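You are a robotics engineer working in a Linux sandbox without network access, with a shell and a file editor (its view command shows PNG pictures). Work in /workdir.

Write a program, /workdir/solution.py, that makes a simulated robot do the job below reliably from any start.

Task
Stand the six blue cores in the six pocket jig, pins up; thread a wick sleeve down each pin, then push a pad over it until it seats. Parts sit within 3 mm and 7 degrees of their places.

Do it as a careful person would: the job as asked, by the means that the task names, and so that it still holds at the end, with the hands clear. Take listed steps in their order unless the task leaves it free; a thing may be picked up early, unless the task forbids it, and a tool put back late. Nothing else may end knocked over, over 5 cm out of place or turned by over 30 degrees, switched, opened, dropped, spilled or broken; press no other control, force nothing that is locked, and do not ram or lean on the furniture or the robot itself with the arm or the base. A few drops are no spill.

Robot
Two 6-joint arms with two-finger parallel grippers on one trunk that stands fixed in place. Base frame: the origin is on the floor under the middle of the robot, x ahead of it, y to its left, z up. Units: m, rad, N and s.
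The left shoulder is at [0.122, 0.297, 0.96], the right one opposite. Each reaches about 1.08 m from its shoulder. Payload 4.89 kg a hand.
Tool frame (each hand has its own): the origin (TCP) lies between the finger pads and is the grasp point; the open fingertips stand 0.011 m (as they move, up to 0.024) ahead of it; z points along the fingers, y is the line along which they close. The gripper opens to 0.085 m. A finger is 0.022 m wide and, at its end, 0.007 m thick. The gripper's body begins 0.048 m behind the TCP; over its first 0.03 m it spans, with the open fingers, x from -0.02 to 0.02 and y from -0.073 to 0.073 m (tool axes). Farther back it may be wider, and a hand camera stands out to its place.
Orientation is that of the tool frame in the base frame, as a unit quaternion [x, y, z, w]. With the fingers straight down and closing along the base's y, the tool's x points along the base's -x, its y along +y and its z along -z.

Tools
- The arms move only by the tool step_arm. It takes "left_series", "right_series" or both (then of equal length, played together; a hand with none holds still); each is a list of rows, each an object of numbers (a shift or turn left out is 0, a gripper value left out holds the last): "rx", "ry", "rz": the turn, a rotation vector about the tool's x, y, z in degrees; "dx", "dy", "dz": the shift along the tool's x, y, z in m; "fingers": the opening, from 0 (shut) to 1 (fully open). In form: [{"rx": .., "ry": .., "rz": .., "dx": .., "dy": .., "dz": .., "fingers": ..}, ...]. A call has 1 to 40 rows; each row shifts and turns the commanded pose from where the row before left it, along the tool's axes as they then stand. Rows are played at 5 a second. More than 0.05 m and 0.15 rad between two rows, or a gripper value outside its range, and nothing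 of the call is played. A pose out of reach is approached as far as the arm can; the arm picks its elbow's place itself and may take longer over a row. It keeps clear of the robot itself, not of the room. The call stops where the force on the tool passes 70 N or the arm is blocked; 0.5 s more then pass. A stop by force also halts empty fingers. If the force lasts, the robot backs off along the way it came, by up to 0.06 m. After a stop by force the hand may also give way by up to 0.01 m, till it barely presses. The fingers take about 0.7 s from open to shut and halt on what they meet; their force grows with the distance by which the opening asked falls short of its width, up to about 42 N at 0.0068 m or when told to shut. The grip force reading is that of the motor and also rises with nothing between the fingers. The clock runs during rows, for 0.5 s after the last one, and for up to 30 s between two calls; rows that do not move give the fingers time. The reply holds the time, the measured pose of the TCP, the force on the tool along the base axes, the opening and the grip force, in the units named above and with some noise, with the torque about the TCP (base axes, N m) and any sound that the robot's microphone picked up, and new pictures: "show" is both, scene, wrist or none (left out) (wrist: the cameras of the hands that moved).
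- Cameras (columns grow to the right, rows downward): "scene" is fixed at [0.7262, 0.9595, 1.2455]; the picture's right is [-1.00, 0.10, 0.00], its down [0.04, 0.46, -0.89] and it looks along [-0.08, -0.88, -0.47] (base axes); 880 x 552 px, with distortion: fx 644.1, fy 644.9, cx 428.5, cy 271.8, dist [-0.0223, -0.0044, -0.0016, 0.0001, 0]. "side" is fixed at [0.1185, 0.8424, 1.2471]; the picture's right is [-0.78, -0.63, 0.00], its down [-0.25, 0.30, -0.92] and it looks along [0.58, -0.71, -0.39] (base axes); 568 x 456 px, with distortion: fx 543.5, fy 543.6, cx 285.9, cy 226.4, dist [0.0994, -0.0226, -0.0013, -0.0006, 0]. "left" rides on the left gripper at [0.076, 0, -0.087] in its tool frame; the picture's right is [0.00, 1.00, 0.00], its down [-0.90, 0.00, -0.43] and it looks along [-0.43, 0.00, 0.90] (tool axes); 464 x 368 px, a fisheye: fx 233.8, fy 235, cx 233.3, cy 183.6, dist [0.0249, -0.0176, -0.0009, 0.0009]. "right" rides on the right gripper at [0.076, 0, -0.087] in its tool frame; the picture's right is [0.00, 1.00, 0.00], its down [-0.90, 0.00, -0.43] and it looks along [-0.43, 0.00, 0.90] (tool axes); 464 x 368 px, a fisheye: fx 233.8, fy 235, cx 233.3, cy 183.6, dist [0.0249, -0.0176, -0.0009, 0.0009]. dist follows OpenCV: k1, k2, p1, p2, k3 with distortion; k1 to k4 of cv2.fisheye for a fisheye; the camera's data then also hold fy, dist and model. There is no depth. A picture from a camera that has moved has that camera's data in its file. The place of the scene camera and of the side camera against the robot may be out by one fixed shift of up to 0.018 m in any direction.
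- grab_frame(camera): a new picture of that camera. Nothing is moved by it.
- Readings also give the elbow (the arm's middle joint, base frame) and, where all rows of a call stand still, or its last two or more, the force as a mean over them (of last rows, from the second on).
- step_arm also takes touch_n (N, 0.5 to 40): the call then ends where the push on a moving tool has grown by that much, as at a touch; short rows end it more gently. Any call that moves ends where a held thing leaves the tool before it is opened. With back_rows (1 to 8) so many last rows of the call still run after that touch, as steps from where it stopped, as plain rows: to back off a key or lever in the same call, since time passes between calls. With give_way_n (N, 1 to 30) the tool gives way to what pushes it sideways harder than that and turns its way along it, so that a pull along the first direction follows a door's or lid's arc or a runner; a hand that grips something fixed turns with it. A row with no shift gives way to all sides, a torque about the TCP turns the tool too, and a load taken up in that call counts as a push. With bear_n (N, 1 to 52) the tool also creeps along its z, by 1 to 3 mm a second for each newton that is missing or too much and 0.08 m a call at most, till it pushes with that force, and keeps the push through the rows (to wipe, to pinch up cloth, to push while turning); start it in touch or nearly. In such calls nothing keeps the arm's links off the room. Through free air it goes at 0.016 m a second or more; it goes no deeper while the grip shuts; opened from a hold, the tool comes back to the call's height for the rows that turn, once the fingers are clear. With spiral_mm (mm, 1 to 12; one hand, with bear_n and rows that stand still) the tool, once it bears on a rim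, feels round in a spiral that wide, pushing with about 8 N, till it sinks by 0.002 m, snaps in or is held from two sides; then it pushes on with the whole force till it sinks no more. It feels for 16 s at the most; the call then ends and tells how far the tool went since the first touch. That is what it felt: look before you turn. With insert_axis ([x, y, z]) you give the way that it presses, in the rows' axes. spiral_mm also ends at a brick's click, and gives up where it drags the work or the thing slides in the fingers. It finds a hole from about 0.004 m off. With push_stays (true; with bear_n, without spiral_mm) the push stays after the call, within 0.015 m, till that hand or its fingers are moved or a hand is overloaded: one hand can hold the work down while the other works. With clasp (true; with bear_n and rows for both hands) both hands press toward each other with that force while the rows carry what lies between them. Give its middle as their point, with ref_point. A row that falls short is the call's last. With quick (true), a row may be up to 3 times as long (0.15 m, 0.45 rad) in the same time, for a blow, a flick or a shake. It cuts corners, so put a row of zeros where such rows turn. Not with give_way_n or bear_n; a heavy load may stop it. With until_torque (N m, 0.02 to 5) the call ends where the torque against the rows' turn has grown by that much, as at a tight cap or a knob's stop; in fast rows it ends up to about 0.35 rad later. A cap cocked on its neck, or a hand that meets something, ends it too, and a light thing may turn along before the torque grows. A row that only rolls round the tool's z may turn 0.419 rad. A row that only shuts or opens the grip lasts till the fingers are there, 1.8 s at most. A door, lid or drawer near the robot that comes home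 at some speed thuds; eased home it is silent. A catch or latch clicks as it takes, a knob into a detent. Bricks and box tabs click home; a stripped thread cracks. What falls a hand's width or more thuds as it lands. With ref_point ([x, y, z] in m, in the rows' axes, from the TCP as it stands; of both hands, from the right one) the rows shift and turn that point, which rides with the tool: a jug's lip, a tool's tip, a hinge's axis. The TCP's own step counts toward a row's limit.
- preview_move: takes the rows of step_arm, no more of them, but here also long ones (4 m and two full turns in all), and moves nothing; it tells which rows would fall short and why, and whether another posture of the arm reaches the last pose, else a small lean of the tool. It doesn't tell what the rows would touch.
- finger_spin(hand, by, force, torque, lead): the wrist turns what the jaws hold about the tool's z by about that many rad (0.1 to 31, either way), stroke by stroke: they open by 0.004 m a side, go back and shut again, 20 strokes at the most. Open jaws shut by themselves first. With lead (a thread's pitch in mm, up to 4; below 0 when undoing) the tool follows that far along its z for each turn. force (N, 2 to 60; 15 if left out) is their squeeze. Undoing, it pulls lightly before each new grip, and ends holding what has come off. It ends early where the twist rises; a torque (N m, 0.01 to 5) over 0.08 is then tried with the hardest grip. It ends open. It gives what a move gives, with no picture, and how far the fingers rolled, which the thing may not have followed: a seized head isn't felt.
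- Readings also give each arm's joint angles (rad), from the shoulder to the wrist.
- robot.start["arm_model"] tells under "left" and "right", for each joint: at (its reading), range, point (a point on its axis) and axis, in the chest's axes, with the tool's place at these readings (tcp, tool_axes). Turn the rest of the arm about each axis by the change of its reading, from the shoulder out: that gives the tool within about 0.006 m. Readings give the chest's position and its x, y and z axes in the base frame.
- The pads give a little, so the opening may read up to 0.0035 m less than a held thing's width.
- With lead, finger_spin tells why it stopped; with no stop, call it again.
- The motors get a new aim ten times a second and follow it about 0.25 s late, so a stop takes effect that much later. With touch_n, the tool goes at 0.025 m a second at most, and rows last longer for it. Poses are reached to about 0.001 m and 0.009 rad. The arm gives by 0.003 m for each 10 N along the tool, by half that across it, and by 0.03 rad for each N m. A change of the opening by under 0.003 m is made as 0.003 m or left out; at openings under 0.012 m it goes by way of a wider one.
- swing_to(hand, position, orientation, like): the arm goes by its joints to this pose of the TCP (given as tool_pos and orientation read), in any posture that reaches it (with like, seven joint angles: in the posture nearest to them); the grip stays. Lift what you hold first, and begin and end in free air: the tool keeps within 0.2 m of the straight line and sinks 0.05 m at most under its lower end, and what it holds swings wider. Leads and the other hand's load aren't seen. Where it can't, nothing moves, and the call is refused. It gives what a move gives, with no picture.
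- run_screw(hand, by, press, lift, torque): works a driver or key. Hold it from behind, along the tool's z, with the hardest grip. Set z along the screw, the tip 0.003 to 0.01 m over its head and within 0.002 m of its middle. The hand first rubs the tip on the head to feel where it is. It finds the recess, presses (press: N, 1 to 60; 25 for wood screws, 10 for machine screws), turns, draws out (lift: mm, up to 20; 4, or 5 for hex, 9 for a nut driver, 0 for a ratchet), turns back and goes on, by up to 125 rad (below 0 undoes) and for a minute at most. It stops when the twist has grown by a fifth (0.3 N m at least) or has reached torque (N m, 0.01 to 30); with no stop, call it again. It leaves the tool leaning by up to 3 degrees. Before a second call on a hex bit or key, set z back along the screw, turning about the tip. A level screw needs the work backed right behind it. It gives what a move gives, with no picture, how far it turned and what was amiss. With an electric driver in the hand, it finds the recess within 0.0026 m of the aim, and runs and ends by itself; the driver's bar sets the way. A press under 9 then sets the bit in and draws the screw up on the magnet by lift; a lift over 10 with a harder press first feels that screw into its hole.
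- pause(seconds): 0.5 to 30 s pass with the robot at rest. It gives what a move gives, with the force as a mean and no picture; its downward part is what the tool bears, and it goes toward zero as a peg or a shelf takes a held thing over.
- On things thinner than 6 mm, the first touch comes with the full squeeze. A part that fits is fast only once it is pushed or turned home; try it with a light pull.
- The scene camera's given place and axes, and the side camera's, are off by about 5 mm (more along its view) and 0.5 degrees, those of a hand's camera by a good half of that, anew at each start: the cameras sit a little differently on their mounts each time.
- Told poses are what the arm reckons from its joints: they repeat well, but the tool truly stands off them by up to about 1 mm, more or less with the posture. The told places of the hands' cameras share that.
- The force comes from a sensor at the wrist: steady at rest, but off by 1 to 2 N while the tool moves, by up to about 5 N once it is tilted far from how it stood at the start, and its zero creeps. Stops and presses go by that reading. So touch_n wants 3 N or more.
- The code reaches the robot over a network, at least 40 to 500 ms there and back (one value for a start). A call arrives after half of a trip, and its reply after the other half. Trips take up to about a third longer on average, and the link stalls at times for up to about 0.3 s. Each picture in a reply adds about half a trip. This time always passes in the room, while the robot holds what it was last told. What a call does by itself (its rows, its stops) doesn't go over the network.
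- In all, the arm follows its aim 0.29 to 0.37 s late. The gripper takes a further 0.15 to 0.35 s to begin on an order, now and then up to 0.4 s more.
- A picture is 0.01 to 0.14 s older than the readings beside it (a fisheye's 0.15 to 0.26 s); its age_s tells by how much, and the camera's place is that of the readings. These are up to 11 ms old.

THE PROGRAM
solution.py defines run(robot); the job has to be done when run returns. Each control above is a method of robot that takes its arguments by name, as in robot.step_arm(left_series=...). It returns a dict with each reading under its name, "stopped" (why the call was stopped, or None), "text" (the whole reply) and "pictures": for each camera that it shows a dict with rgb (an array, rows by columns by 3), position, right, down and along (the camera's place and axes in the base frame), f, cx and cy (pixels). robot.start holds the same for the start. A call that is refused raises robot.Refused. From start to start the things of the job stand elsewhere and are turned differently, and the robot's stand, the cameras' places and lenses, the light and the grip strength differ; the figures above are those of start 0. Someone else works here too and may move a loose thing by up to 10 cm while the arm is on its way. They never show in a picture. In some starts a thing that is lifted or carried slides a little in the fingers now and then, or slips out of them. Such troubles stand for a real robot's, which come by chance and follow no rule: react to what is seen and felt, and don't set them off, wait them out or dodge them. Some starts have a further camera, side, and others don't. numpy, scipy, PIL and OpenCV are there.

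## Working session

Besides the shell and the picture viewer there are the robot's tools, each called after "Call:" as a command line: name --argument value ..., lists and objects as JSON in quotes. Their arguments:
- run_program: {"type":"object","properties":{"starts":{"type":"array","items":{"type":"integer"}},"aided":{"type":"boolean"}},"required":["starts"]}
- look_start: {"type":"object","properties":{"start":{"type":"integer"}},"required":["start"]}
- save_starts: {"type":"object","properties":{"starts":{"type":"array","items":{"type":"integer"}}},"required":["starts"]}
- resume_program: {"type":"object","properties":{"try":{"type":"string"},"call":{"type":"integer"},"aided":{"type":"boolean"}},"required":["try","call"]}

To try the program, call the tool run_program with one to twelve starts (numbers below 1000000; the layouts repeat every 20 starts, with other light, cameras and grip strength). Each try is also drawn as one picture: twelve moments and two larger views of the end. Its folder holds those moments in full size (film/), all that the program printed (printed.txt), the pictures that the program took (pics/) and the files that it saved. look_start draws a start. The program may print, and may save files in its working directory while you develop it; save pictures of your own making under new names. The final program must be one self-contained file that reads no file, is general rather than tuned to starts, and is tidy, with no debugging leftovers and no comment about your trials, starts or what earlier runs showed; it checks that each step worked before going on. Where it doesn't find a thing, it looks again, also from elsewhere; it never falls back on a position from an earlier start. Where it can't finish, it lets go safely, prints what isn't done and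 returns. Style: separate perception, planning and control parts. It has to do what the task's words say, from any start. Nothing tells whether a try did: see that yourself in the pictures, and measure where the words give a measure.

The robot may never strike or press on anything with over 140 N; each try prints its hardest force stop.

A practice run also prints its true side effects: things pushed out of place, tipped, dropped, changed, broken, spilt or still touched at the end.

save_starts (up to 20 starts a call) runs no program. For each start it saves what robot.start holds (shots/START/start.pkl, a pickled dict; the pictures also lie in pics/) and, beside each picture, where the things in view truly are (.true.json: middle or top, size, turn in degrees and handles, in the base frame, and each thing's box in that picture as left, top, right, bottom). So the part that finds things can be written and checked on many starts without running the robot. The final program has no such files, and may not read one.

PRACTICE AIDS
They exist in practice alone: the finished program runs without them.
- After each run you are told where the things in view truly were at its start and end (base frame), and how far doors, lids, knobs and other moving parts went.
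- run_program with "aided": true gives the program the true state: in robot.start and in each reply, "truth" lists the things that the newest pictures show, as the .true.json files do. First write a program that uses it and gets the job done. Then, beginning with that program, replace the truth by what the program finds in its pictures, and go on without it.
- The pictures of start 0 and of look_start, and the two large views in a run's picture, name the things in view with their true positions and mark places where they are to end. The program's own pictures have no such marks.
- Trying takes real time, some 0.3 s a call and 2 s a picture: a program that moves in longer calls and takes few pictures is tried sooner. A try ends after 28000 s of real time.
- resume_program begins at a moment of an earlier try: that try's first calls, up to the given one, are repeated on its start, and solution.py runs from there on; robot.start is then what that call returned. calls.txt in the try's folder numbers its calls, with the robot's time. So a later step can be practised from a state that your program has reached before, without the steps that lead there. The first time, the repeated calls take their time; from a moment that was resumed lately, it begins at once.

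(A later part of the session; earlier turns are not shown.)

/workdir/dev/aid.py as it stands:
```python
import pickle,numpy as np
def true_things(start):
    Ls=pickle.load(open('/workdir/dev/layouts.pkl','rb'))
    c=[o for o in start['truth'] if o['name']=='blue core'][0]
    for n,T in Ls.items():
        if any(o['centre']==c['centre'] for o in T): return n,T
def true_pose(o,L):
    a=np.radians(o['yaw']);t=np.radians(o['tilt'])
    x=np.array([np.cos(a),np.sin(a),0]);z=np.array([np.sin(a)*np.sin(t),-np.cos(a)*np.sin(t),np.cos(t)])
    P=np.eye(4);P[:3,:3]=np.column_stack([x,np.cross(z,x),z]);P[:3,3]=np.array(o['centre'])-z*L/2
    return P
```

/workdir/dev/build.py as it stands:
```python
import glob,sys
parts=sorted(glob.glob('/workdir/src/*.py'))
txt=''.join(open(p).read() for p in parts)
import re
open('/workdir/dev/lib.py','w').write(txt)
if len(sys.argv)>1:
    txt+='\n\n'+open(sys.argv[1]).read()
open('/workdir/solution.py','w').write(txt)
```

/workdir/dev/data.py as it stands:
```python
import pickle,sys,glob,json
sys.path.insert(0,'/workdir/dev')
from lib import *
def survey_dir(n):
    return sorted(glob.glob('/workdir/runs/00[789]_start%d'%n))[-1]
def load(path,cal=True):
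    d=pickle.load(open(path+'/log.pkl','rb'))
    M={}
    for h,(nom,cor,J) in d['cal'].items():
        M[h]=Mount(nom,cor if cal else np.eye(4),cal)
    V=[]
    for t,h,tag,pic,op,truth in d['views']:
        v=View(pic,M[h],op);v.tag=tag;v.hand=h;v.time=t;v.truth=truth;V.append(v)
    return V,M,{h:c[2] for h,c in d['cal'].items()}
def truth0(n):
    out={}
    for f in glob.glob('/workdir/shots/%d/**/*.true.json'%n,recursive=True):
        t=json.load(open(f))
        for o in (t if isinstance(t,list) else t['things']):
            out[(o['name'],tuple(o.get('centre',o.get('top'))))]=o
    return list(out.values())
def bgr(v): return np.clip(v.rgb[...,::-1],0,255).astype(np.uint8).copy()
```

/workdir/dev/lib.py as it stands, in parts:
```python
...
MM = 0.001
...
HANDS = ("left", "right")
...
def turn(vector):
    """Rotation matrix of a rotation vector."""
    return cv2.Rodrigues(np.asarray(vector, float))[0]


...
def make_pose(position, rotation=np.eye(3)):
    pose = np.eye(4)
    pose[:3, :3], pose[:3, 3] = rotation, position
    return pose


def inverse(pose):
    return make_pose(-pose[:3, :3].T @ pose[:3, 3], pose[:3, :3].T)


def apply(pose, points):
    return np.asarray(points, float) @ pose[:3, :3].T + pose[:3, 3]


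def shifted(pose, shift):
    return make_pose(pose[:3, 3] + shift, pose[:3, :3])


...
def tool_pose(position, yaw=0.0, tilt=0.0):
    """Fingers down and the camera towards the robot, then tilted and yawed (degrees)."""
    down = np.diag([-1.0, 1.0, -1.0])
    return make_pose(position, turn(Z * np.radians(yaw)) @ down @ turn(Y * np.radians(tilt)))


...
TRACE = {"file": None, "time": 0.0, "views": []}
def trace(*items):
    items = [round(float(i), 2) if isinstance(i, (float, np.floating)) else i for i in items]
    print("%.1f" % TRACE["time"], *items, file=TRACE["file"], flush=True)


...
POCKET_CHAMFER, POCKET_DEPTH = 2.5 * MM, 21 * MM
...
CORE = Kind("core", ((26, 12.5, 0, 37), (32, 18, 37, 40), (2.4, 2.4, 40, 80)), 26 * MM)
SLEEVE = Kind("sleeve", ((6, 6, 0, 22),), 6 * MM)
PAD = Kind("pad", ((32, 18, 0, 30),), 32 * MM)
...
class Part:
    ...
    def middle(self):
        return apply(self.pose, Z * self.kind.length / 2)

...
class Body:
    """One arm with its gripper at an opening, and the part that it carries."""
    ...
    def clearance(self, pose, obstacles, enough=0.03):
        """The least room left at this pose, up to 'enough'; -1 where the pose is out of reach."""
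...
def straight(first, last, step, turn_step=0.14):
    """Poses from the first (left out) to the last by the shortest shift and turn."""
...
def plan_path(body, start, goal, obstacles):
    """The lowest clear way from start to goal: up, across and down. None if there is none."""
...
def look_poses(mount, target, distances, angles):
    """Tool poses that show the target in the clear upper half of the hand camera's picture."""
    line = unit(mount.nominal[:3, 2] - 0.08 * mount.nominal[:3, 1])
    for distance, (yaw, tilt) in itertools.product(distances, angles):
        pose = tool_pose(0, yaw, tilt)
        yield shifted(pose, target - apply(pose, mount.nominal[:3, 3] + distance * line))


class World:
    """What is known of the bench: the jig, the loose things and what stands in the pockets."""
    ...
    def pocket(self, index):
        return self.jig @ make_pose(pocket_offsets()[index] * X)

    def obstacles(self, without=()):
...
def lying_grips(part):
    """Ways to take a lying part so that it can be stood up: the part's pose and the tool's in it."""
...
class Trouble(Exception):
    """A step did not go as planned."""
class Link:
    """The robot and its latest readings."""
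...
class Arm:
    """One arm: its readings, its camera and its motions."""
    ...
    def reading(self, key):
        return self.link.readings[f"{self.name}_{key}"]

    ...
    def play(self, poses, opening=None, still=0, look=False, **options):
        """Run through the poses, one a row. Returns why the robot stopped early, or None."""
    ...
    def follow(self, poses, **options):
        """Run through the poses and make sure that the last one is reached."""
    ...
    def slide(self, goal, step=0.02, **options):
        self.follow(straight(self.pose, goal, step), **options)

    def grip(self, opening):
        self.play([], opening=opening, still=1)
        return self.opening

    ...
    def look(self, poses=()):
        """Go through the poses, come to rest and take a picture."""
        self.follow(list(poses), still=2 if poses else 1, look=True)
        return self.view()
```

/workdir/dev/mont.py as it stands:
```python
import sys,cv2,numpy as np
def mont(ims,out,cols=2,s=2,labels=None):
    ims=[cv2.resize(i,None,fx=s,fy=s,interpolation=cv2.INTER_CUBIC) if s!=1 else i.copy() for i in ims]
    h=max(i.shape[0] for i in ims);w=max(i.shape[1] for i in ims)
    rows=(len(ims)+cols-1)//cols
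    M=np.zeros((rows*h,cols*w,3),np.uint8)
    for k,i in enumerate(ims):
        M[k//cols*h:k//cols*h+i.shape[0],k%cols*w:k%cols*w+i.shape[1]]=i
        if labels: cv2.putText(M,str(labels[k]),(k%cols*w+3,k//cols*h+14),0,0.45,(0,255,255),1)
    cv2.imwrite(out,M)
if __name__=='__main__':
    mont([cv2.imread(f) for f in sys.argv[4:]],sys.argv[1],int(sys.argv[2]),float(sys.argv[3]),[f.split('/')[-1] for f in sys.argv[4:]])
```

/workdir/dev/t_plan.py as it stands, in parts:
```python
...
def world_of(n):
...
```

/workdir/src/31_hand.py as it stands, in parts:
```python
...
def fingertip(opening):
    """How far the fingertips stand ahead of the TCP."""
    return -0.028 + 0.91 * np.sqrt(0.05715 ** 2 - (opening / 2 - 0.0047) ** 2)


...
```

```bash
cd /workdir && cat > dev/exp_core.py <<'E'
import pickle,time,sys
sys.path.insert(0,'/workdir/dev')
import aid
def mk_world(n):
    import t_plan
    W0=t_plan.world_of(n);W=World(W0.jig);W.holders=W0.holders
    K={k.name:k for k in(CORE,SLEEVE,PAD)}
    W.loose=[Part(K[p.kind.name],p.pose) for p in W0.loose]
    return W
def near(link,name,p):
    T=[o for o in link.readings['truth'] if o['name']==name]
    if not T: return None
    o=min(T,key=lambda o:np.linalg.norm(np.array(o['centre'])-p))
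    return {k:o[k] for k in('centre','yaw','tilt','foot_top_z')} if np.linalg.norm(np.array(o['centre'])-p)<0.06 else None
def run(robot):
    TRACE['file']=open('trace.txt','w')
    link=Link(robot);arms={h:Arm(link,h) for h in HANDS}
    n,_=aid.true_things(robot.start);W=mk_world(n)
    L,R=arms['left'],arms['right']
    def go(arm,goal,O,load=None,opening=None,**k):
        path=plan_path(Body(arm.kinematics,max(arm.opening,opening or 0),load),arm.pose,goal,O)
        if path is None: raise Trouble('no path')
        arm.follow(path,opening=opening,**k)
    def snap(arm,tag):
        TRACE['tag']=tag;return arm.look()
    try:
        O=W.obstacles()
        for p in look_poses(R.mount,W.jig[:3,3]+[0,-0.04,0.03],(0.2,0.24),[(50,-35),(40,-35)]):
            if Body(R.kinematics,0.085).clearance(p,O)>0.005: go(R,p,O);break
        cores=[p for p in W.loose if p.kind is CORE]
        for i,p in zip((5,4,3),[cores[0],cores[3],cores[1]]):
            O=W.obstacles([p]);best=None
            for pose,g,deg,high in lying_grips(p):
                if Body(L.kinematics,0.038).clearance(pose@g,O)<0.001: continue
                for yaw in(0,np.pi):
                    T=W.pocket(i)@make_pose(Z*-0.007,turn(Z*yaw))@g
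                    if Body(L.kinematics,0.030).clearance(T,O)>0.0005 and T[0,2]>0 and best is None and high==(i==3): best=(pose,g,T,deg,high)
            if best is None: trace('none',i);continue
            pose,g,T,deg,high=best;trace('core',i,deg,high)
            go(L,shifted(pose@g,Z*0.04),W.obstacles(),opening=0.038);snap(L,'hover')
            trace('down',L.play(straight(L.pose,pose@g,0.01),touch_n=6),(L.pose-pose@g)[:3,3]*1000,L.force);snap(L,'pre')
            trace('grip',L.grip(0.0)*1000,L.reading('gripper_force'),L.force);snap(L,'gripped');trace(near(link,'blue core',p.middle))
            L.slide(shifted(L.pose,Z*0.04));snap(L,'lifted');trace(near(link,'blue core',p.middle),L.opening*1000)
            W.loose.remove(p)
            go(L,shifted(T,Z*0.02),O,Part(CORE,inverse(g)));snap(L,'above');snap(R,'above');trace('above',near(link,'blue core',L.pose[:3,3]),apply(L.pose@inverse(g),Z*0.04)*1000)
            trace('insert',L.play(straight(L.pose,T,0.005),touch_n=5),(L.pose-T)[:3,3]*1000,L.force);snap(L,'in');snap(R,'in');trace(near(link,'blue core',L.pose[:3,3]))
            L.grip(0.035);snap(L,'released');snap(R,'released');trace('released',near(link,'blue core',L.pose[:3,3]),L.opening*1000)
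            L.slide(shifted(L.pose,-L.pose[:3,2]*0.04));snap(L,'back');trace('back',near(link,'blue core',W.pocket(i)[:3,3]))
            W.stacks[i]=[Part(CORE,W.pocket(i)@make_pose(-Z*POCKET_DEPTH))]
    finally:
        pickle.dump(dict(views=TRACE['views'],cal={h:(a.mount.nominal,a.mount.correction,W.jig) for h,a in arms.items()}),open('log.pkl','wb'))
E
python3 dev/build.py dev/exp_core.py
```

```text
(no output)
```

Call:
run_program --starts '[4]' --aided true

```text
start 4: the program crashed; ended at 0 s after 0 calls; force stops 0; side effects: none; picture: runs/010_start4/film.png
truly, at the start (base frame, m): blue core middle [0.712, 0.428, 0.773], turned 84.0 degrees; long wick sleeve middle [0.694, 0.148, 0.776], turned -92.0 degrees; blue core middle [0.701, 0.372, 0.773], turned 80.0 degrees; long wick sleeve middle [0.693, 0.114, 0.776], turned -92.0 degrees; blue core middle [0.691, 0.317, 0.773], turned 73.0 degrees; long wick sleeve middle [0.692, 0.08, 0.776], turned -92.0 degrees; blue core middle [0.805, 0.41, 0.773], turned -102.0 degrees; long wick sleeve middle [0.691, 0.046, 0.776], turned -92.0 degrees; blue core middle [0.794, 0.355, 0.773], turned -107.0 degrees; long wick sleeve middle [0.689, 0.012, 0.776], turned -92.0 degrees; blue core middle [0.784, 0.3, 0.773], turned -98.0 degrees; long wick sleeve middle [0.688, -0.022, 0.776], turned -92.0 degrees; bored pad middle [0.688, -0.225, 0.769], turned 35.0 degrees; bored pad middle [0.654, -0.102, 0.769], turned -148.0 degrees; bored pad middle [0.628, 0.005, 0.769], turned 117.0 degrees; bored pad middle [0.625, 0.096, 0.769], turned 22.0 degrees
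truly, at the end (base frame, m): blue core middle [0.712, 0.428, 0.773], turned 84.0 degrees; long wick sleeve middle [0.694, 0.148, 0.776], turned -92.0 degrees; blue core middle [0.701, 0.372, 0.773], turned 80.0 degrees; long wick sleeve middle [0.693, 0.114, 0.776], turned -92.0 degrees; blue core middle [0.691, 0.317, 0.773], turned 73.0 degrees; long wick sleeve middle [0.692, 0.08, 0.776], turned -92.0 degrees; blue core middle [0.805, 0.41, 0.773], turned -102.0 degrees; long wick sleeve middle [0.691, 0.046, 0.776], turned -92.0 degrees; blue core middle [0.794, 0.355, 0.773], turned -107.0 degrees; long wick sleeve middle [0.689, 0.012, 0.776], turned -92.0 degrees; blue core middle [0.784, 0.3, 0.773], turned -98.0 degrees; long wick sleeve middle [0.688, -0.022, 0.776], turned -92.0 degrees; bored pad middle [0.688, -0.225, 0.769], turned 35.0 degrees; bored pad middle [0.654, -0.102, 0.769], turned -148.0 degrees; bored pad middle [0.628, 0.005, 0.769], turned 117.0 degrees; bored pad middle [0.625, 0.096, 0.769], turned 22.0 degrees
Traceback (most recent call last):
  File "solution.py", line 783, in run
    n,_=aid.true_things(robot.start);W=mk_world(n)
                                       ~~~~~~~~^^^
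  File "solution.py", line 770, in mk_world
    import t_plan
  File "/workdir/dev/t_plan.py", line 4, in <module>
    Ls=pickle.load(open('dev/layouts.pkl','rb'))
                   ~~~~^^^^^^^^^^^^^^^^^^^^^^^^
FileNotFoundError: [Errno 2] No such file or directory: 'dev/layouts.pkl'
```

```bash
cd /workdir && cat runs/010_start4/trace.txt | cut -c1-260
```

```text
(no output)
```

```bash
cd /workdir && sed -i "s#open('dev/layouts.pkl'#open('/workdir/dev/layouts.pkl'#" dev/t_plan.py
```

```text
(no output)
```

Call:
run_program --starts '[4]' --aided true

```text
start 4: the program ran to its end; ended at 100 s after 59 calls; force stops 0; side effects: none; picture: runs/011_start4/film.png
truly, at the start (base frame, m): blue core middle [0.712, 0.428, 0.773], turned 84.0 degrees; long wick sleeve middle [0.694, 0.148, 0.776], turned -92.0 degrees; blue core middle [0.701, 0.372, 0.773], turned 80.0 degrees; long wick sleeve middle [0.693, 0.114, 0.776], turned -92.0 degrees; blue core middle [0.691, 0.317, 0.773], turned 73.0 degrees; long wick sleeve middle [0.692, 0.08, 0.776], turned -92.0 degrees; blue core middle [0.805, 0.41, 0.773], turned -102.0 degrees; long wick sleeve middle [0.691, 0.046, 0.776], turned -92.0 degrees; blue core middle [0.794, 0.355, 0.773], turned -107.0 degrees; long wick sleeve middle [0.689, 0.012, 0.776], turned -92.0 degrees; blue core middle [0.784, 0.3, 0.773], turned -98.0 degrees; long wick sleeve middle [0.688, -0.022, 0.776], turned -92.0 degrees; bored pad middle [0.688, -0.225, 0.769], turned 35.0 degrees; bored pad middle [0.654, -0.102, 0.769], turned -148.0 degrees; bored pad middle [0.628, 0.005, 0.769], turned 117.0 degrees; bored pad middle [0.625, 0.096, 0.769], turned 22.0 degrees
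truly, at the end (base frame, m): blue core middle [0.79, 0.18, 0.806], turned 91.0 degrees; long wick sleeve middle [0.694, 0.148, 0.776], turned -92.0 degrees; blue core middle [0.79, 0.083, 0.806], turned 90.0 degrees; long wick sleeve middle [0.693, 0.114, 0.776], turned -92.0 degrees; blue core middle [0.691, 0.317, 0.773], turned 73.0 degrees; long wick sleeve middle [0.692, 0.08, 0.776], turned -92.0 degrees; blue core middle [0.79, 0.132, 0.806], turned 90.0 degrees; long wick sleeve middle [0.691, 0.046, 0.776], turned -92.0 degrees; blue core middle [0.794, 0.355, 0.773], turned -107.0 degrees; long wick sleeve middle [0.689, 0.012, 0.776], turned -92.0 degrees; blue core middle [0.784, 0.3, 0.773], turned -98.0 degrees; long wick sleeve middle [0.688, -0.022, 0.776], turned -92.0 degrees; bored pad middle [0.688, -0.225, 0.769], turned 35.0 degrees; bored pad middle [0.654, -0.102, 0.769], turned -148.0 degrees; bored pad middle [0.628, 0.005, 0.769], turned 117.0 degrees; bored pad middle [0.625, 0.096, 0.769], turned 22.0 degrees
```

```bash
cd /workdir && cat runs/011_start4/trace.txt | cut -c1-260
```

```text
2.5 core 5 50 False
8.3 down None [ 0.19 -0.56 -0.42] [0.7 0.5 0.4]
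10.7 grip 27.6 22.6 [0.9 0.5 0.4]
11.6 {'centre': [0.712, 0.427, 0.773], 'yaw': 84.0, 'tilt': 86, 'foot_top_z': [0.761, 0.785]}
13.9 {'centre': [0.711, 0.427, 0.813], 'yaw': 84.0, 'tilt': 86, 'foot_top_z': [0.802, 0.825]} 27.6
19.8 above {'centre': [0.791, 0.18, 0.839], 'yaw': 90.0, 'tilt': 0, 'foot_top_z': [0.799, 0.88]} [791.33 180.   839.27]
21.6 insert None [0.14 0.5  0.05] [-0.1 -0.1  1. ]
23.5 {'centre': [0.79, 0.18, 0.819], 'yaw': 90.0, 'tilt': 0, 'foot_top_z': [0.779, 0.859]}
26.8 released {'centre': [0.79, 0.18, 0.806], 'yaw': 91.0, 'tilt': 0, 'foot_top_z': [0.766, 0.846]} 35.6
29.1 back {'centre': [0.79, 0.18, 0.806], 'yaw': 91.0, 'tilt': 0, 'foot_top_z': [0.766, 0.846]}
29.1 core 4 50 False
37.6 down None [ 0.75 -0.89 -0.22] [ 0.1 -0.1  0.7]
40.1 grip 27.6 22.5 [-0.1 -0.1  0.9]
41.0 {'centre': [0.805, 0.409, 0.773], 'yaw': -102.0, 'tilt': 86, 'foot_top_z': [0.761, 0.785]}
43.3 {'centre': [0.805, 0.41, 0.813], 'yaw': -102.0, 'tilt': 86, 'foot_top_z': [0.801, 0.825]} 27.6
52.0 above {'centre': [0.789, 0.131, 0.842], 'yaw': 90.0, 'tilt': 0, 'foot_top_z': [0.802, 0.882]} [788.46 131.34 839.97]
53.8 insert None [0.04 0.1  0.25] [-0.5 -0.6  0.6]
55.7 {'centre': [0.79, 0.132, 0.821], 'yaw': 90.0, 'tilt': 0, 'foot_top_z': [0.78, 0.861]}
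59.1 released {'centre': [0.79, 0.132, 0.806], 'yaw': 90.0, 'tilt': 0, 'foot_top_z': [0.766, 0.846]} 35.6
61.4 back {'centre': [0.79, 0.132, 0.806], 'yaw': 90.0, 'tilt': 0, 'foot_top_z': [0.766, 0.846]}
61.4 core 3 45 True
70.5 down None [ 0.71  0.34 -0.27] [0.9 0.6 0.1]
72.7 grip 27.6 22.5 [0.9 0.7 1.1]
73.6 {'centre': [0.701, 0.372, 0.773], 'yaw': 80.0, 'tilt': 86, 'foot_top_z': [0.761, 0.785]}
75.9 {'centre': [0.701, 0.371, 0.813], 'yaw': 80.0, 'tilt': 86, 'foot_top_z': [0.802, 0.825]} 27.6
90.2 above {'centre': [0.79, 0.084, 0.839], 'yaw': 89.0, 'tilt': 0, 'foot_top_z': [0.799, 0.88]} [789.84  84.69 839.26]
92.2   reply: stopped in row 5 (left hand): the force on the tool changed by as much as was asked; the commanded pose now lies on the row's line, as far along as the tool got []
92.2 insert stopped in row 5 (left hand): the force on the tool changed by as much as was asked; the commanded pose now lies on the row's line, as far along as the tool got [0.46 0.5  4.29] [ 0.1 -0.1 -0.4]
94.1 {'centre': [0.79, 0.084, 0.823], 'yaw': 89.0, 'tilt': 0, 'foot_top_z': [0.783, 0.864]}
97.3 released {'centre': [0.79, 0.083, 0.806], 'yaw': 90.0, 'tilt': 0, 'foot_top_z': [0.766, 0.846]} 35.6
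99.6 back {'centre': [0.79, 0.083, 0.806], 'yaw': 90.0, 'tilt': 0, 'foot_top_z': [0.766, 0.846]}
```

```bash
cd /workdir && python3 - <<'E'
import sys;sys.path.insert(0,'/workdir/dev')
from data import *
from mont import mont
V,M,J=load('runs/011_start4')
print([(i,v.hand[0],v.tag) for i,v in enumerate(V)][:12],len(V))
idx=[0,2,4,5,7,10,22,24,26,27,29,32]
mont([bgr(V[i]) for i in idx],'pics/a.png',4,1,['%d %s %s'%(i,V[i].hand,V[i].tag) for i in idx])
E
```

```text
[(0, 'l', 'hover'), (1, 'l', 'pre'), (2, 'l', 'gripped'), (3, 'l', 'lifted'), (4, 'l', 'above'), (5, 'r', 'above'), (6, 'l', 'in'), (7, 'r', 'in'), (8, 'l', 'released'), (9, 'r', 'released'), (10, 'l', 'back'), (11, 'l', 'hover')] 33
```

View /workdir/pics/a.png

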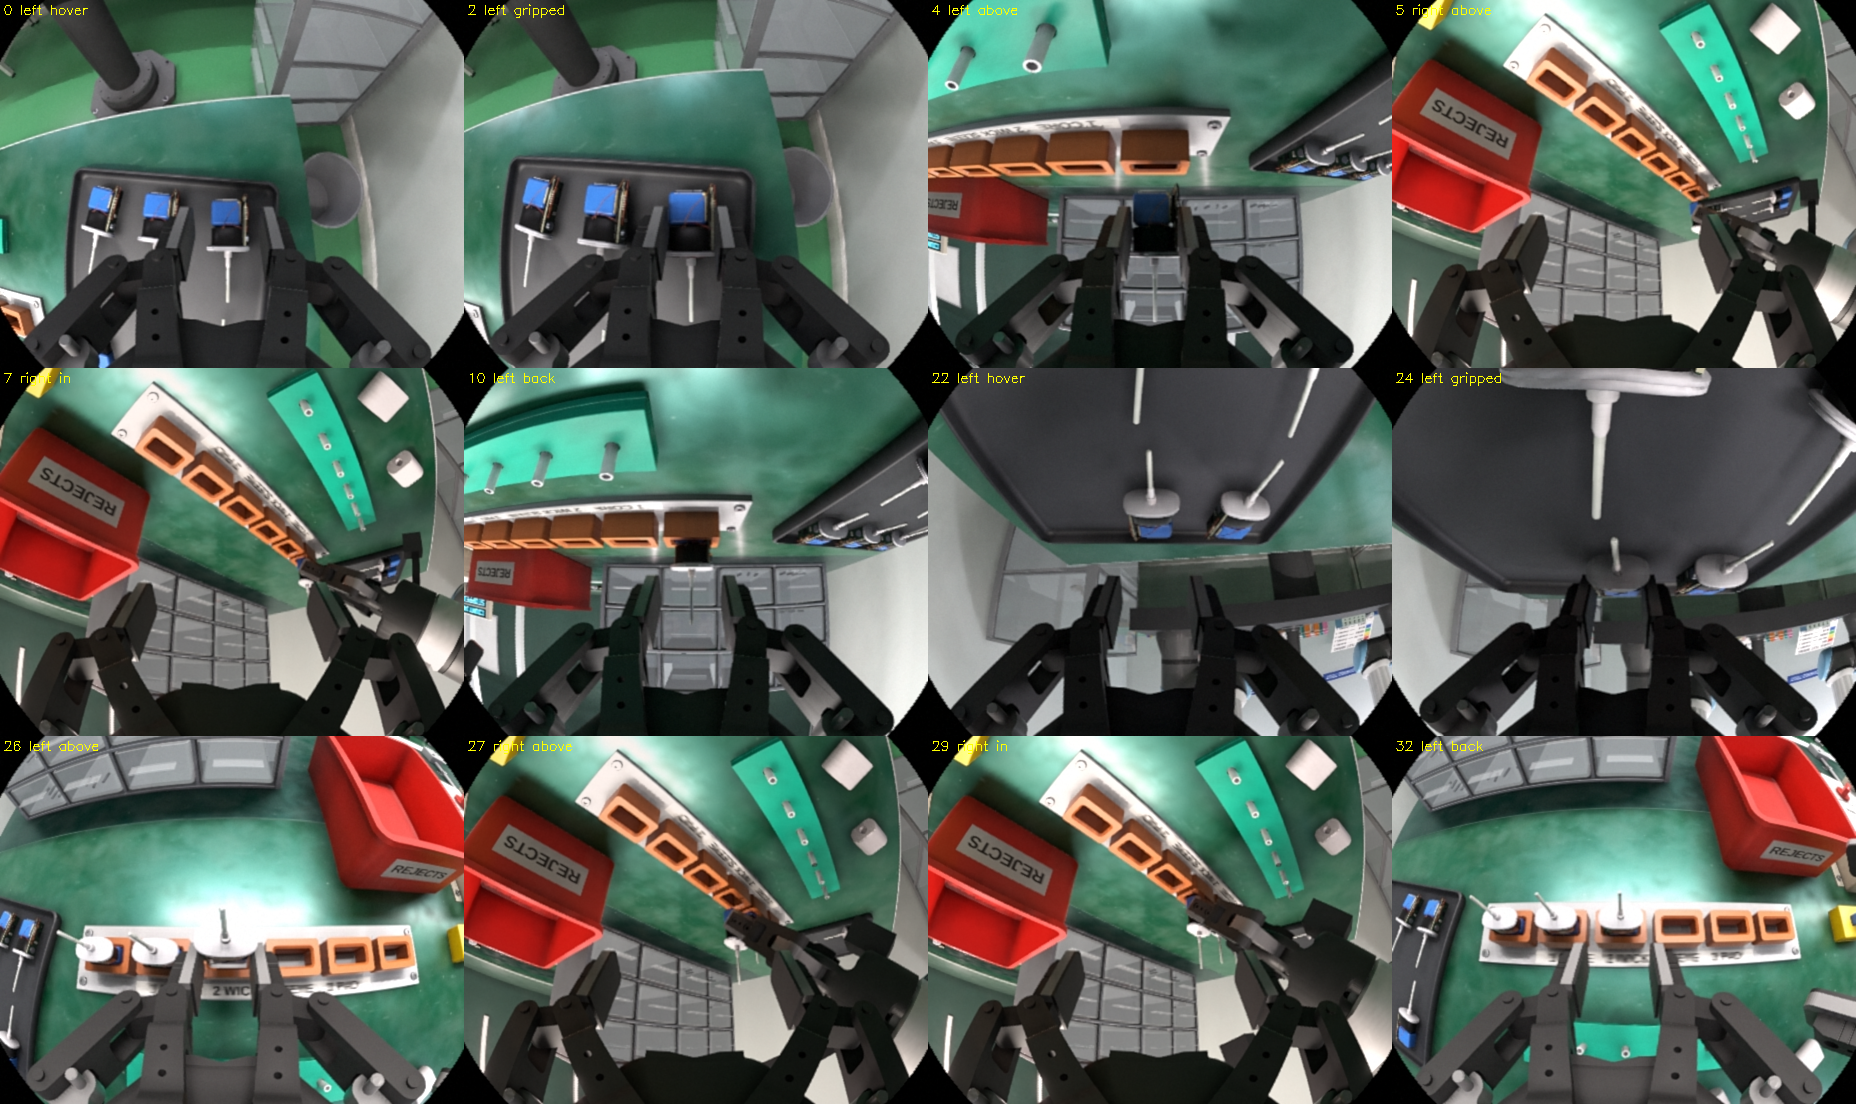

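```bash
cd /workdir && python3 - <<'E'
import sys;sys.path.insert(0,'/workdir/dev')
from data import *
from mont import mont
V,M,J=load('runs/011_start4')
def crop(i,cx,cy,w=55,h=65): return bgr(V[i])[cy-h:cy+h,cx-w:cx+w]
mont([crop(2,228,245),crop(24,208,66),crop(10,228,200),crop(32,200,185)],'pics/a.png',4,4)
f=cv2.imread('runs/011_start4/film.png');print(f.shape)
E
ls runs/011_start4/film
```

```text
(1000, 1280, 3)
00_0s.png
01_6s.png
02_18s.png
03_24s.png
04_34s.png
05_40s.png
06_56s.png
07_61s.png
08_73s.png
09_85s.png
10_95s.png
11_100s.png
```

View /workdir/pics/a.png

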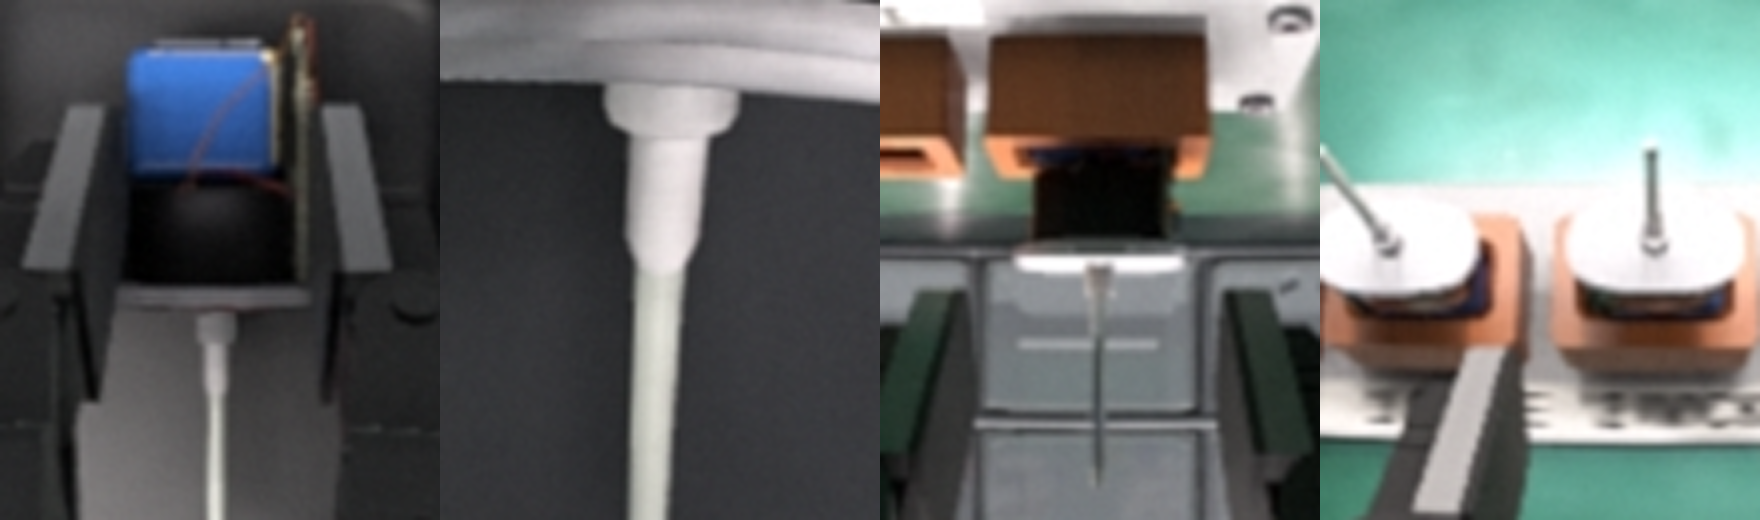

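View /workdir/runs/011_start4/film.png

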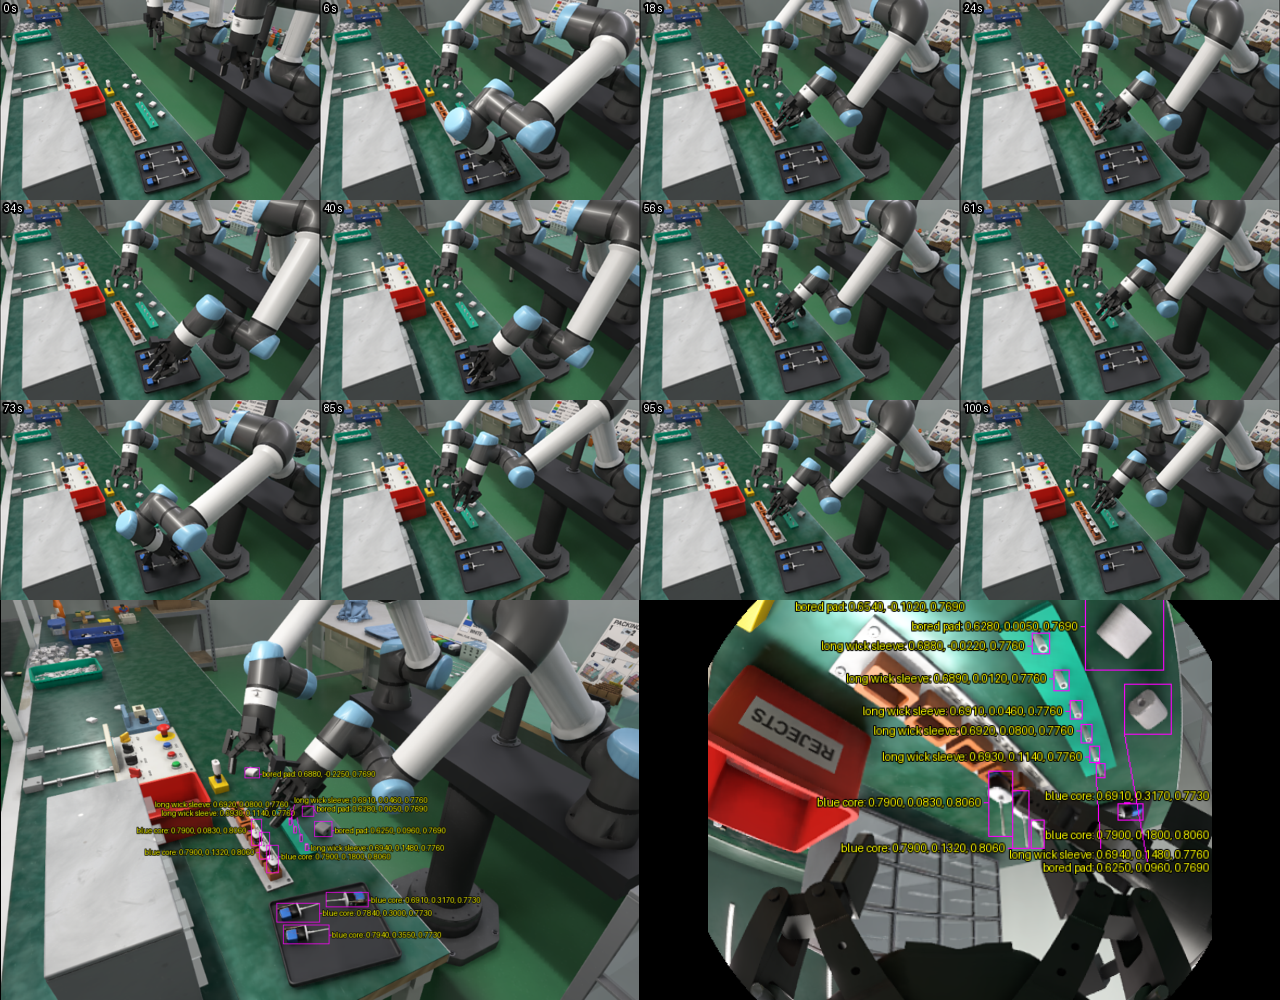

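```bash
cd /workdir && tail -2 runs/011_start4/calls.txt && python3 - <<'E'
s=open('/workdir/dev/exp_core.py').read()
head=s[:s.index("def run(robot)")]
open('/workdir/dev/exp_head.py','w').write(head)
body='''
def run(robot):
    TRACE['file']=open('trace.txt','w')
    st=pickle.load(open('/workdir/shots/4/start.pkl','rb'))
    link=Link(robot);now=link.readings;link.readings=dict(st);arms={h:Arm(link,h) for h in HANDS};link.readings.update(now)
    W=mk_world(4);cores=[p for p in W.loose if p.kind is CORE]
    for i,p in zip((5,4,3),[cores[0],cores[3],cores[1]]):
        W.loose.remove(p);W.stacks[i]=[Part(CORE,W.pocket(i)@make_pose(-Z*0.020))]
    L,R=arms['left'],arms['right']
    def go(arm,goal,O,load=None,opening=None,**k):
        path=plan_path(Body(arm.kinematics,max(arm.opening,opening or 0),load),arm.pose,goal,O)
        if path is None: raise Trouble('no path')
        arm.follow(path,opening=opening,**k)
    def snap(arm,tag):
        TRACE['tag']=tag;return arm.look()
    S='long wick sleeve'
    try:
        R.follow(straight(R.pose,shifted(R.pose,[-0.05,-0.12,0.08]),0.04))
        sl=[p for p in W.loose if p.kind is SLEEVE]
        for k,i in enumerate((5,4,3)):
            p=sl[k];tip=fingertip(0.006)
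            G=tool_pose([*p.middle[:2],0.776+tip])
            go(L,shifted(G,Z*0.03),W.obstacles(),opening=0.018);snap(L,'s hover')
            trace('down',L.play(straight(L.pose,G,0.01),touch_n=6),(L.pose-G)[:3,3]*1000);snap(L,'s pre')
            trace('grip',L.grip(0.0)*1000,L.reading('gripper_force'),L.force);snap(L,'s gripped');g=inverse(L.pose)@p.pose
            trace('lift',L.play(straight(L.pose,shifted(L.pose,Z*0.03),0.01),touch_n=6),L.force);snap(L,'s lifted');trace(near(link,S,p.middle),L.opening*1000)
            W.loose.remove(p)
            pin=W.pocket(i)[:3,3]*[1,1,0]+[0,0,0.846]
            if i==3: pin[1]-=0.0006
            A=tool_pose(0);A[:3,3]=pin+Z*0.004-apply(A,g[:3,3])
            go(L,shifted(A,Z*0.01),W.obstacles(),Part(SLEEVE,g))
            offs=[(0,y) for y in np.arange(-3,3.1,0.5)] if k==0 else [(x,0) for x in np.arange(-3,3.1,0.5)] if k==1 else []
            for dx,dy in offs+[(0,0)]:
                B=shifted(A,np.array([dx,dy,0])*MM)
                L.slide(shifted(B,np.array([0,-4,4])*MM));L.slide(B,0.004);snap(L,'s above %d %.1f %.1f'%(i,dx,dy));p0=L.pose[:3,3]
                r=L.play(straight(L.pose,shifted(L.pose,-Z*0.010),0.002),touch_n=3)
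                f=L.force;snap(L,'s in')
                trace('try',i,(p0-A[:3,3])*1000,'STOP' if r else 'free',(L.pose[:3,3]-A[:3,3])*1000,f,near(link,S,pin),near(link,'blue core',pin-Z*0.04))
                if (dx,dy)==(0,0) and (k==2 or offs==[]): break
                L.slide(shifted(L.pose,Z*0.012),0.004)
                offs=offs[1:]
            for _ in range(14):
                r=L.play(straight(L.pose,shifted(L.pose,-Z*0.003),0.003),touch_n=6);trace('  push',apply(L.pose,g[:3,3])*1000,L.force,bool(r))
                if r: break
            snap(L,'s down');trace(near(link,S,pin-Z*0.03))
            L.grip(0.016);snap(L,'s released');trace(near(link,S,pin-Z*0.03))
            L.slide(shifted(L.pose,Z*0.045));snap(L,'s back');trace(near(link,S,pin-Z*0.03),near(link,'blue core',pin-Z*0.04))
    finally:
        pickle.dump(dict(views=TRACE['views'],cal={h:(a.mount.nominal,a.mount.correction,W.jig) for h,a in arms.items()}),open('log.pkl','wb'))
'''
open('/workdir/dev/exp_sleeve.py','w').write(head+body)
E
python3 dev/build.py dev/exp_sleeve.py
```

```text
58 98.7 s step_arm
59 99.6 s step_arm
```

Call:
resume_program --try "011_start4" --call 59 --aided true

```text
start 4: the program crashed; ended at 239 s after 111 calls; force stops 0; side effects: none; picture: runs/012_start4/film.png
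truly, at the start (base frame, m): blue core middle [0.712, 0.428, 0.773], turned 84.0 degrees; long wick sleeve middle [0.694, 0.148, 0.776], turned -92.0 degrees; blue core middle [0.701, 0.372, 0.773], turned 80.0 degrees; long wick sleeve middle [0.693, 0.114, 0.776], turned -92.0 degrees; blue core middle [0.691, 0.317, 0.773], turned 73.0 degrees; long wick sleeve middle [0.692, 0.08, 0.776], turned -92.0 degrees; blue core middle [0.805, 0.41, 0.773], turned -102.0 degrees; long wick sleeve middle [0.691, 0.046, 0.776], turned -92.0 degrees; blue core middle [0.794, 0.355, 0.773], turned -107.0 degrees; long wick sleeve middle [0.689, 0.012, 0.776], turned -92.0 degrees; blue core middle [0.784, 0.3, 0.773], turned -98.0 degrees; long wick sleeve middle [0.688, -0.022, 0.776], turned -92.0 degrees; bored pad middle [0.688, -0.225, 0.769], turned 35.0 degrees; bored pad middle [0.654, -0.102, 0.769], turned -148.0 degrees; bored pad middle [0.628, 0.005, 0.769], turned 117.0 degrees; bored pad middle [0.625, 0.096, 0.769], turned 22.0 degrees
truly, at the end (base frame, m): blue core middle [0.79, 0.179, 0.806], turned 90.0 degrees; long wick sleeve middle [0.79, 0.179, 0.823], turned -93.0 degrees; blue core middle [0.79, 0.083, 0.806], turned 90.0 degrees; long wick sleeve middle [0.693, 0.114, 0.776], turned -92.0 degrees; blue core middle [0.691, 0.317, 0.773], turned 73.0 degrees; long wick sleeve middle [0.692, 0.08, 0.776], turned -92.0 degrees; blue core middle [0.79, 0.132, 0.806], turned 90.0 degrees; long wick sleeve middle [0.691, 0.046, 0.776], turned -92.0 degrees; blue core middle [0.794, 0.355, 0.773], turned -107.0 degrees; long wick sleeve middle [0.689, 0.012, 0.776], turned -92.0 degrees; blue core middle [0.784, 0.3, 0.773], turned -98.0 degrees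; long wick sleeve middle [0.688, -0.022, 0.776], turned -92.0 degrees; bored pad middle [0.688, -0.225, 0.769], turned 35.0 degrees; bored pad middle [0.654, -0.102, 0.769], turned -148.0 degrees; bored pad middle [0.628, 0.005, 0.769], turned 117.0 degrees; bored pad middle [0.625, 0.096, 0.769], turned 22.0 degrees
Traceback (most recent call last):
  File "solution.py", line 826, in run
    L.slide(shifted(L.pose,Z*0.045));snap(L,'s back');trace(near(link,S,pin-Z*0.03),near(link,'blue core',pin-Z*0.04))
    ~~~~~~~^^^^^^^^^^^^^^^^^^^^^^^^^
  File "solution.py", line 747, in slide
    self.follow(straight(self.pose, goal, step), **options)
    ~~~~~~~~~~~^^^^^^^^^^^^^^^^^^^^^^^^^^^^^^^^^^^^^^^^^^^^
  File "solution.py", line 744, in follow
    raise Trouble(f"the {self.name} arm fell short by {distance / MM:.0f} mm")
<run_path>.Trouble: the left arm fell short by 9 mm
```

```bash
cd /workdir && cat runs/012*/trace.txt | grep -v reply | sed -e "s/'centre': //g; s/'foot_top_z'://g; s/'yaw': /y/g; s/'tilt': /t/g" | cut -c1-230
```

```text
109.9 down None [-0.1  -0.5   0.02]
112.1 grip 5.6 21.4 [ 0.7  1.  -0.6]
115.0 lift None [ 1.   0.2 -0.9]
115.9 {[0.694, 0.147, 0.806], y-92.0, t1,  [0.795, 0.817]} 5.6
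124.2 try 5 [-0.13 -3.13 -0.2 ] free [ -0.13  -3.13 -11.  ] [ 0.6  0.2 -0.2] {[0.79, 0.176, 0.85], y-92.0, t1,  [0.839, 0.861]} {[0.79, 0.18, 0.806], y90.0, t0,  [0.766, 0.847]}
131.5 try 5 [-0.33 -2.93 -0.4 ] free [-0.03 -2.13 -9.9 ] [ 0.5 -0.1 -0.4] {[0.79, 0.177, 0.851], y-92.0, t1,  [0.84, 0.862]} {[0.79, 0.181, 0.806], y90.0, t1,  [0.766, 0.847]}
138.7 try 5 [-0.53 -1.83  0.7 ] STOP [-0.63 -2.03 -3.5 ] [0.2 0.1 0.7] {[0.789, 0.177, 0.857], y-92.0, t0,  [0.846, 0.869]} {[0.79, 0.18, 0.806], y90.0, t0,  [0.766, 0.847]}
145.7 try 5 [ 0.07 -1.63  0.5 ] STOP [ 0.37 -1.83 -3.2 ] [ 0.2 -0.2  0.2] {[0.79, 0.177, 0.858], y-92.0, t0,  [0.846, 0.869]} {[0.79, 0.18, 0.806], y90.0, t0,  [0.766, 0.847]}
152.7 try 5 [-0.03 -1.23 -0.4 ] STOP [ 0.17 -1.53 -3.7 ] [0.7 0.1 0.9] {[0.79, 0.178, 0.858], y-92.0, t0,  [0.846, 0.869]} {[0.791, 0.18, 0.806], y90.0, t0,  [0.766, 0.847]}
160.1 try 5 [ 0.27 -0.33  0.6 ] free [ 0.17 -0.33 -9.9 ] [ 0.6  0.  -0.4] {[0.79, 0.179, 0.851], y-92.0, t0,  [0.84, 0.862]} {[0.79, 0.18, 0.806], y90.0, t0,  [0.766, 0.846]}
167.4 try 5 [-0.23 -0.43 -0.2 ] free [-0.13 -0.43 -9.8 ] [0.4 0.  0.1] {[0.79, 0.179, 0.851], y-92.0, t0,  [0.84, 0.862]} {[0.79, 0.18, 0.806], y90.0, t0,  [0.766, 0.846]}
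174.9 try 5 [-0.53  0.97 -0.2 ] free [ -0.03   0.87 -10.9 ] [ 0.3  0.2 -0.1] {[0.79, 0.18, 0.85], y-92.0, t0,  [0.839, 0.861]} {[0.79, 0.18, 0.806], y90.0, t0,  [0.766, 0.846]}
182.2 try 5 [0.27 1.67 0.7 ] free [ 0.27  1.67 -9.8 ] [ 0.  -0.3 -0.1] {[0.79, 0.181, 0.851], y-92.0, t0,  [0.84, 0.862]} {[0.79, 0.18, 0.806], y90.0, t0,  [0.766, 0.846]}
189.5 try 5 [-0.63  0.87  0.  ] free [-0.23  0.87 -9.7 ] [ 0.4  0.1 -0.1] {[0.79, 0.18, 0.851], y-92.0, t0,  [0.84, 0.862]} {[0.79, 0.18, 0.806], y90.0, t0,  [0.766, 0.846]}
196.9 try 5 [ 0.17  2.07 -0.4 ] free [  0.17   1.77 -10.4 ] [ 0.   0.2 -0.5] {[0.79, 0.181, 0.851], y-92.0, t0,  [0.84, 0.862]} {[0.79, 0.18, 0.806], y90.0, t0,  [0.766, 0.846]}
203.8 try 5 [0.47 2.87 0.3 ] STOP [ 0.37  2.67 -3.5 ] [-0.1  0.1  0.7] {[0.791, 0.182, 0.858], y-92.0, t0,  [0.846, 0.869]} {[0.79, 0.18, 0.806], y90.0, t0,  [0.766, 0.847]}
210.9 try 5 [-0.03  2.27 -0.1 ] STOP [ 0.17  2.07 -3.5 ] [-0.4  0.1  1.3] {[0.79, 0.181, 0.857], y-92.0, t0,  [0.846, 0.869]} {[0.79, 0.18, 0.806], y90.0, t0,  [0.766, 0.847]}
218.3 try 5 [ 0.17 -0.13 -0.3 ] free [ 0.37 -0.13 -9.7 ] [-0.1  0.   0.1] {[0.79, 0.179, 0.851], y-92.0, t0,  [0.84, 0.862]} {[0.79, 0.18, 0.806], y90.0, t0,  [0.766, 0.846]}
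219.4   push [790.44 179.94 837.  ] [ 0.2 -0.4  0. ] False
220.5   push [790.24 179.84 834.1 ] [ 0.1 -0.1 -0.2] False
221.6   push [790.24 179.84 831.1 ] [-0.1  0.   0.1] False
222.7   push [790.14 179.94 828.  ] [ 0.5 -0.3  0.1] False
223.8   push [790.34 179.94 825.  ] [ 0.1 -0.4  0. ] False
224.9   push [790.34 179.64 822.1 ] [0.  0.2 0.2] False
226.1   push [790.14 179.84 819.  ] [-0.3 -0.2  0.2] False
227.2   push [789.84 179.74 816.1 ] [ 0.2 -0.3  0.2] False
228.3   push [789.74 179.84 813.1 ] [ 0.5 -0.1 -0.8] False
229.4   push [789.84 179.94 811.7 ] [ 0.1 -0.4  2.6] False
230.5   push [790.27 179.86 811.6 ] [-0.4  0.5  7.8] False
231.6   push [791.04 179.56 811.3 ] [-1.5  0.5 13.4] False
232.7   push [791.75 179.36 809.7 ] [-0.8  1.5 15.9] False
233.8   push [791.75 179.53 806.8 ] [-0.7  2.2 15.8] False
234.7 {[0.791, 0.179, 0.822], y-93.0, t2,  [0.811, 0.833]}
237.3 {[0.79, 0.179, 0.823], y-93.0, t0,  [0.812, 0.834]}
```

```bash
cd /workdir && tail -4 runs/012*/trace.txt | cut -c1-400; tail -5 runs/012*/calls.txt; python3 - <<'E'
import sys;sys.path.insert(0,'/workdir/dev')
from data import *
from mont import mont
V,M,J=load('runs/012_start4')
for v in V[-4:]: print(v.tag,v.tool[:3,3]*1000)
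def crop(i,cx=232,cy=190,w=60,h=80): return bgr(V[i])[cy-h:cy+h,cx-w:cx+w]
idx=[0,1,2,3,4,8,9,16,17,-2,-1]
mont([crop(i) for i in idx],'pics/a.png',6,2.5,[V[i].tag for i in idx])
E
```

```text
232.7   push [791.75 179.36 809.7 ] [-0.8  1.5 15.9] False
233.8   push [791.75 179.53 806.8 ] [-0.7  2.2 15.8] False
234.7 {'centre': [0.791, 0.179, 0.822], 'yaw': -93.0, 'tilt': 2, 'foot_top_z': [0.811, 0.833]}
237.3 {'centre': [0.79, 0.179, 0.823], 'yaw': -93.0, 'tilt': 0, 'foot_top_z': [0.812, 0.834]}
166 233.8 s step_arm
167 234.7 s step_arm
168 236.5 s step_arm
169 237.3 s step_arm
170 238.8 s step_arm
s above 5 0.0 0.0 [789.97 179.57 884.55]
s in [789.98 179.27 875.06]
s down [791.49 179.45 841.72]
s released [791.52 179.49 841.24]
```

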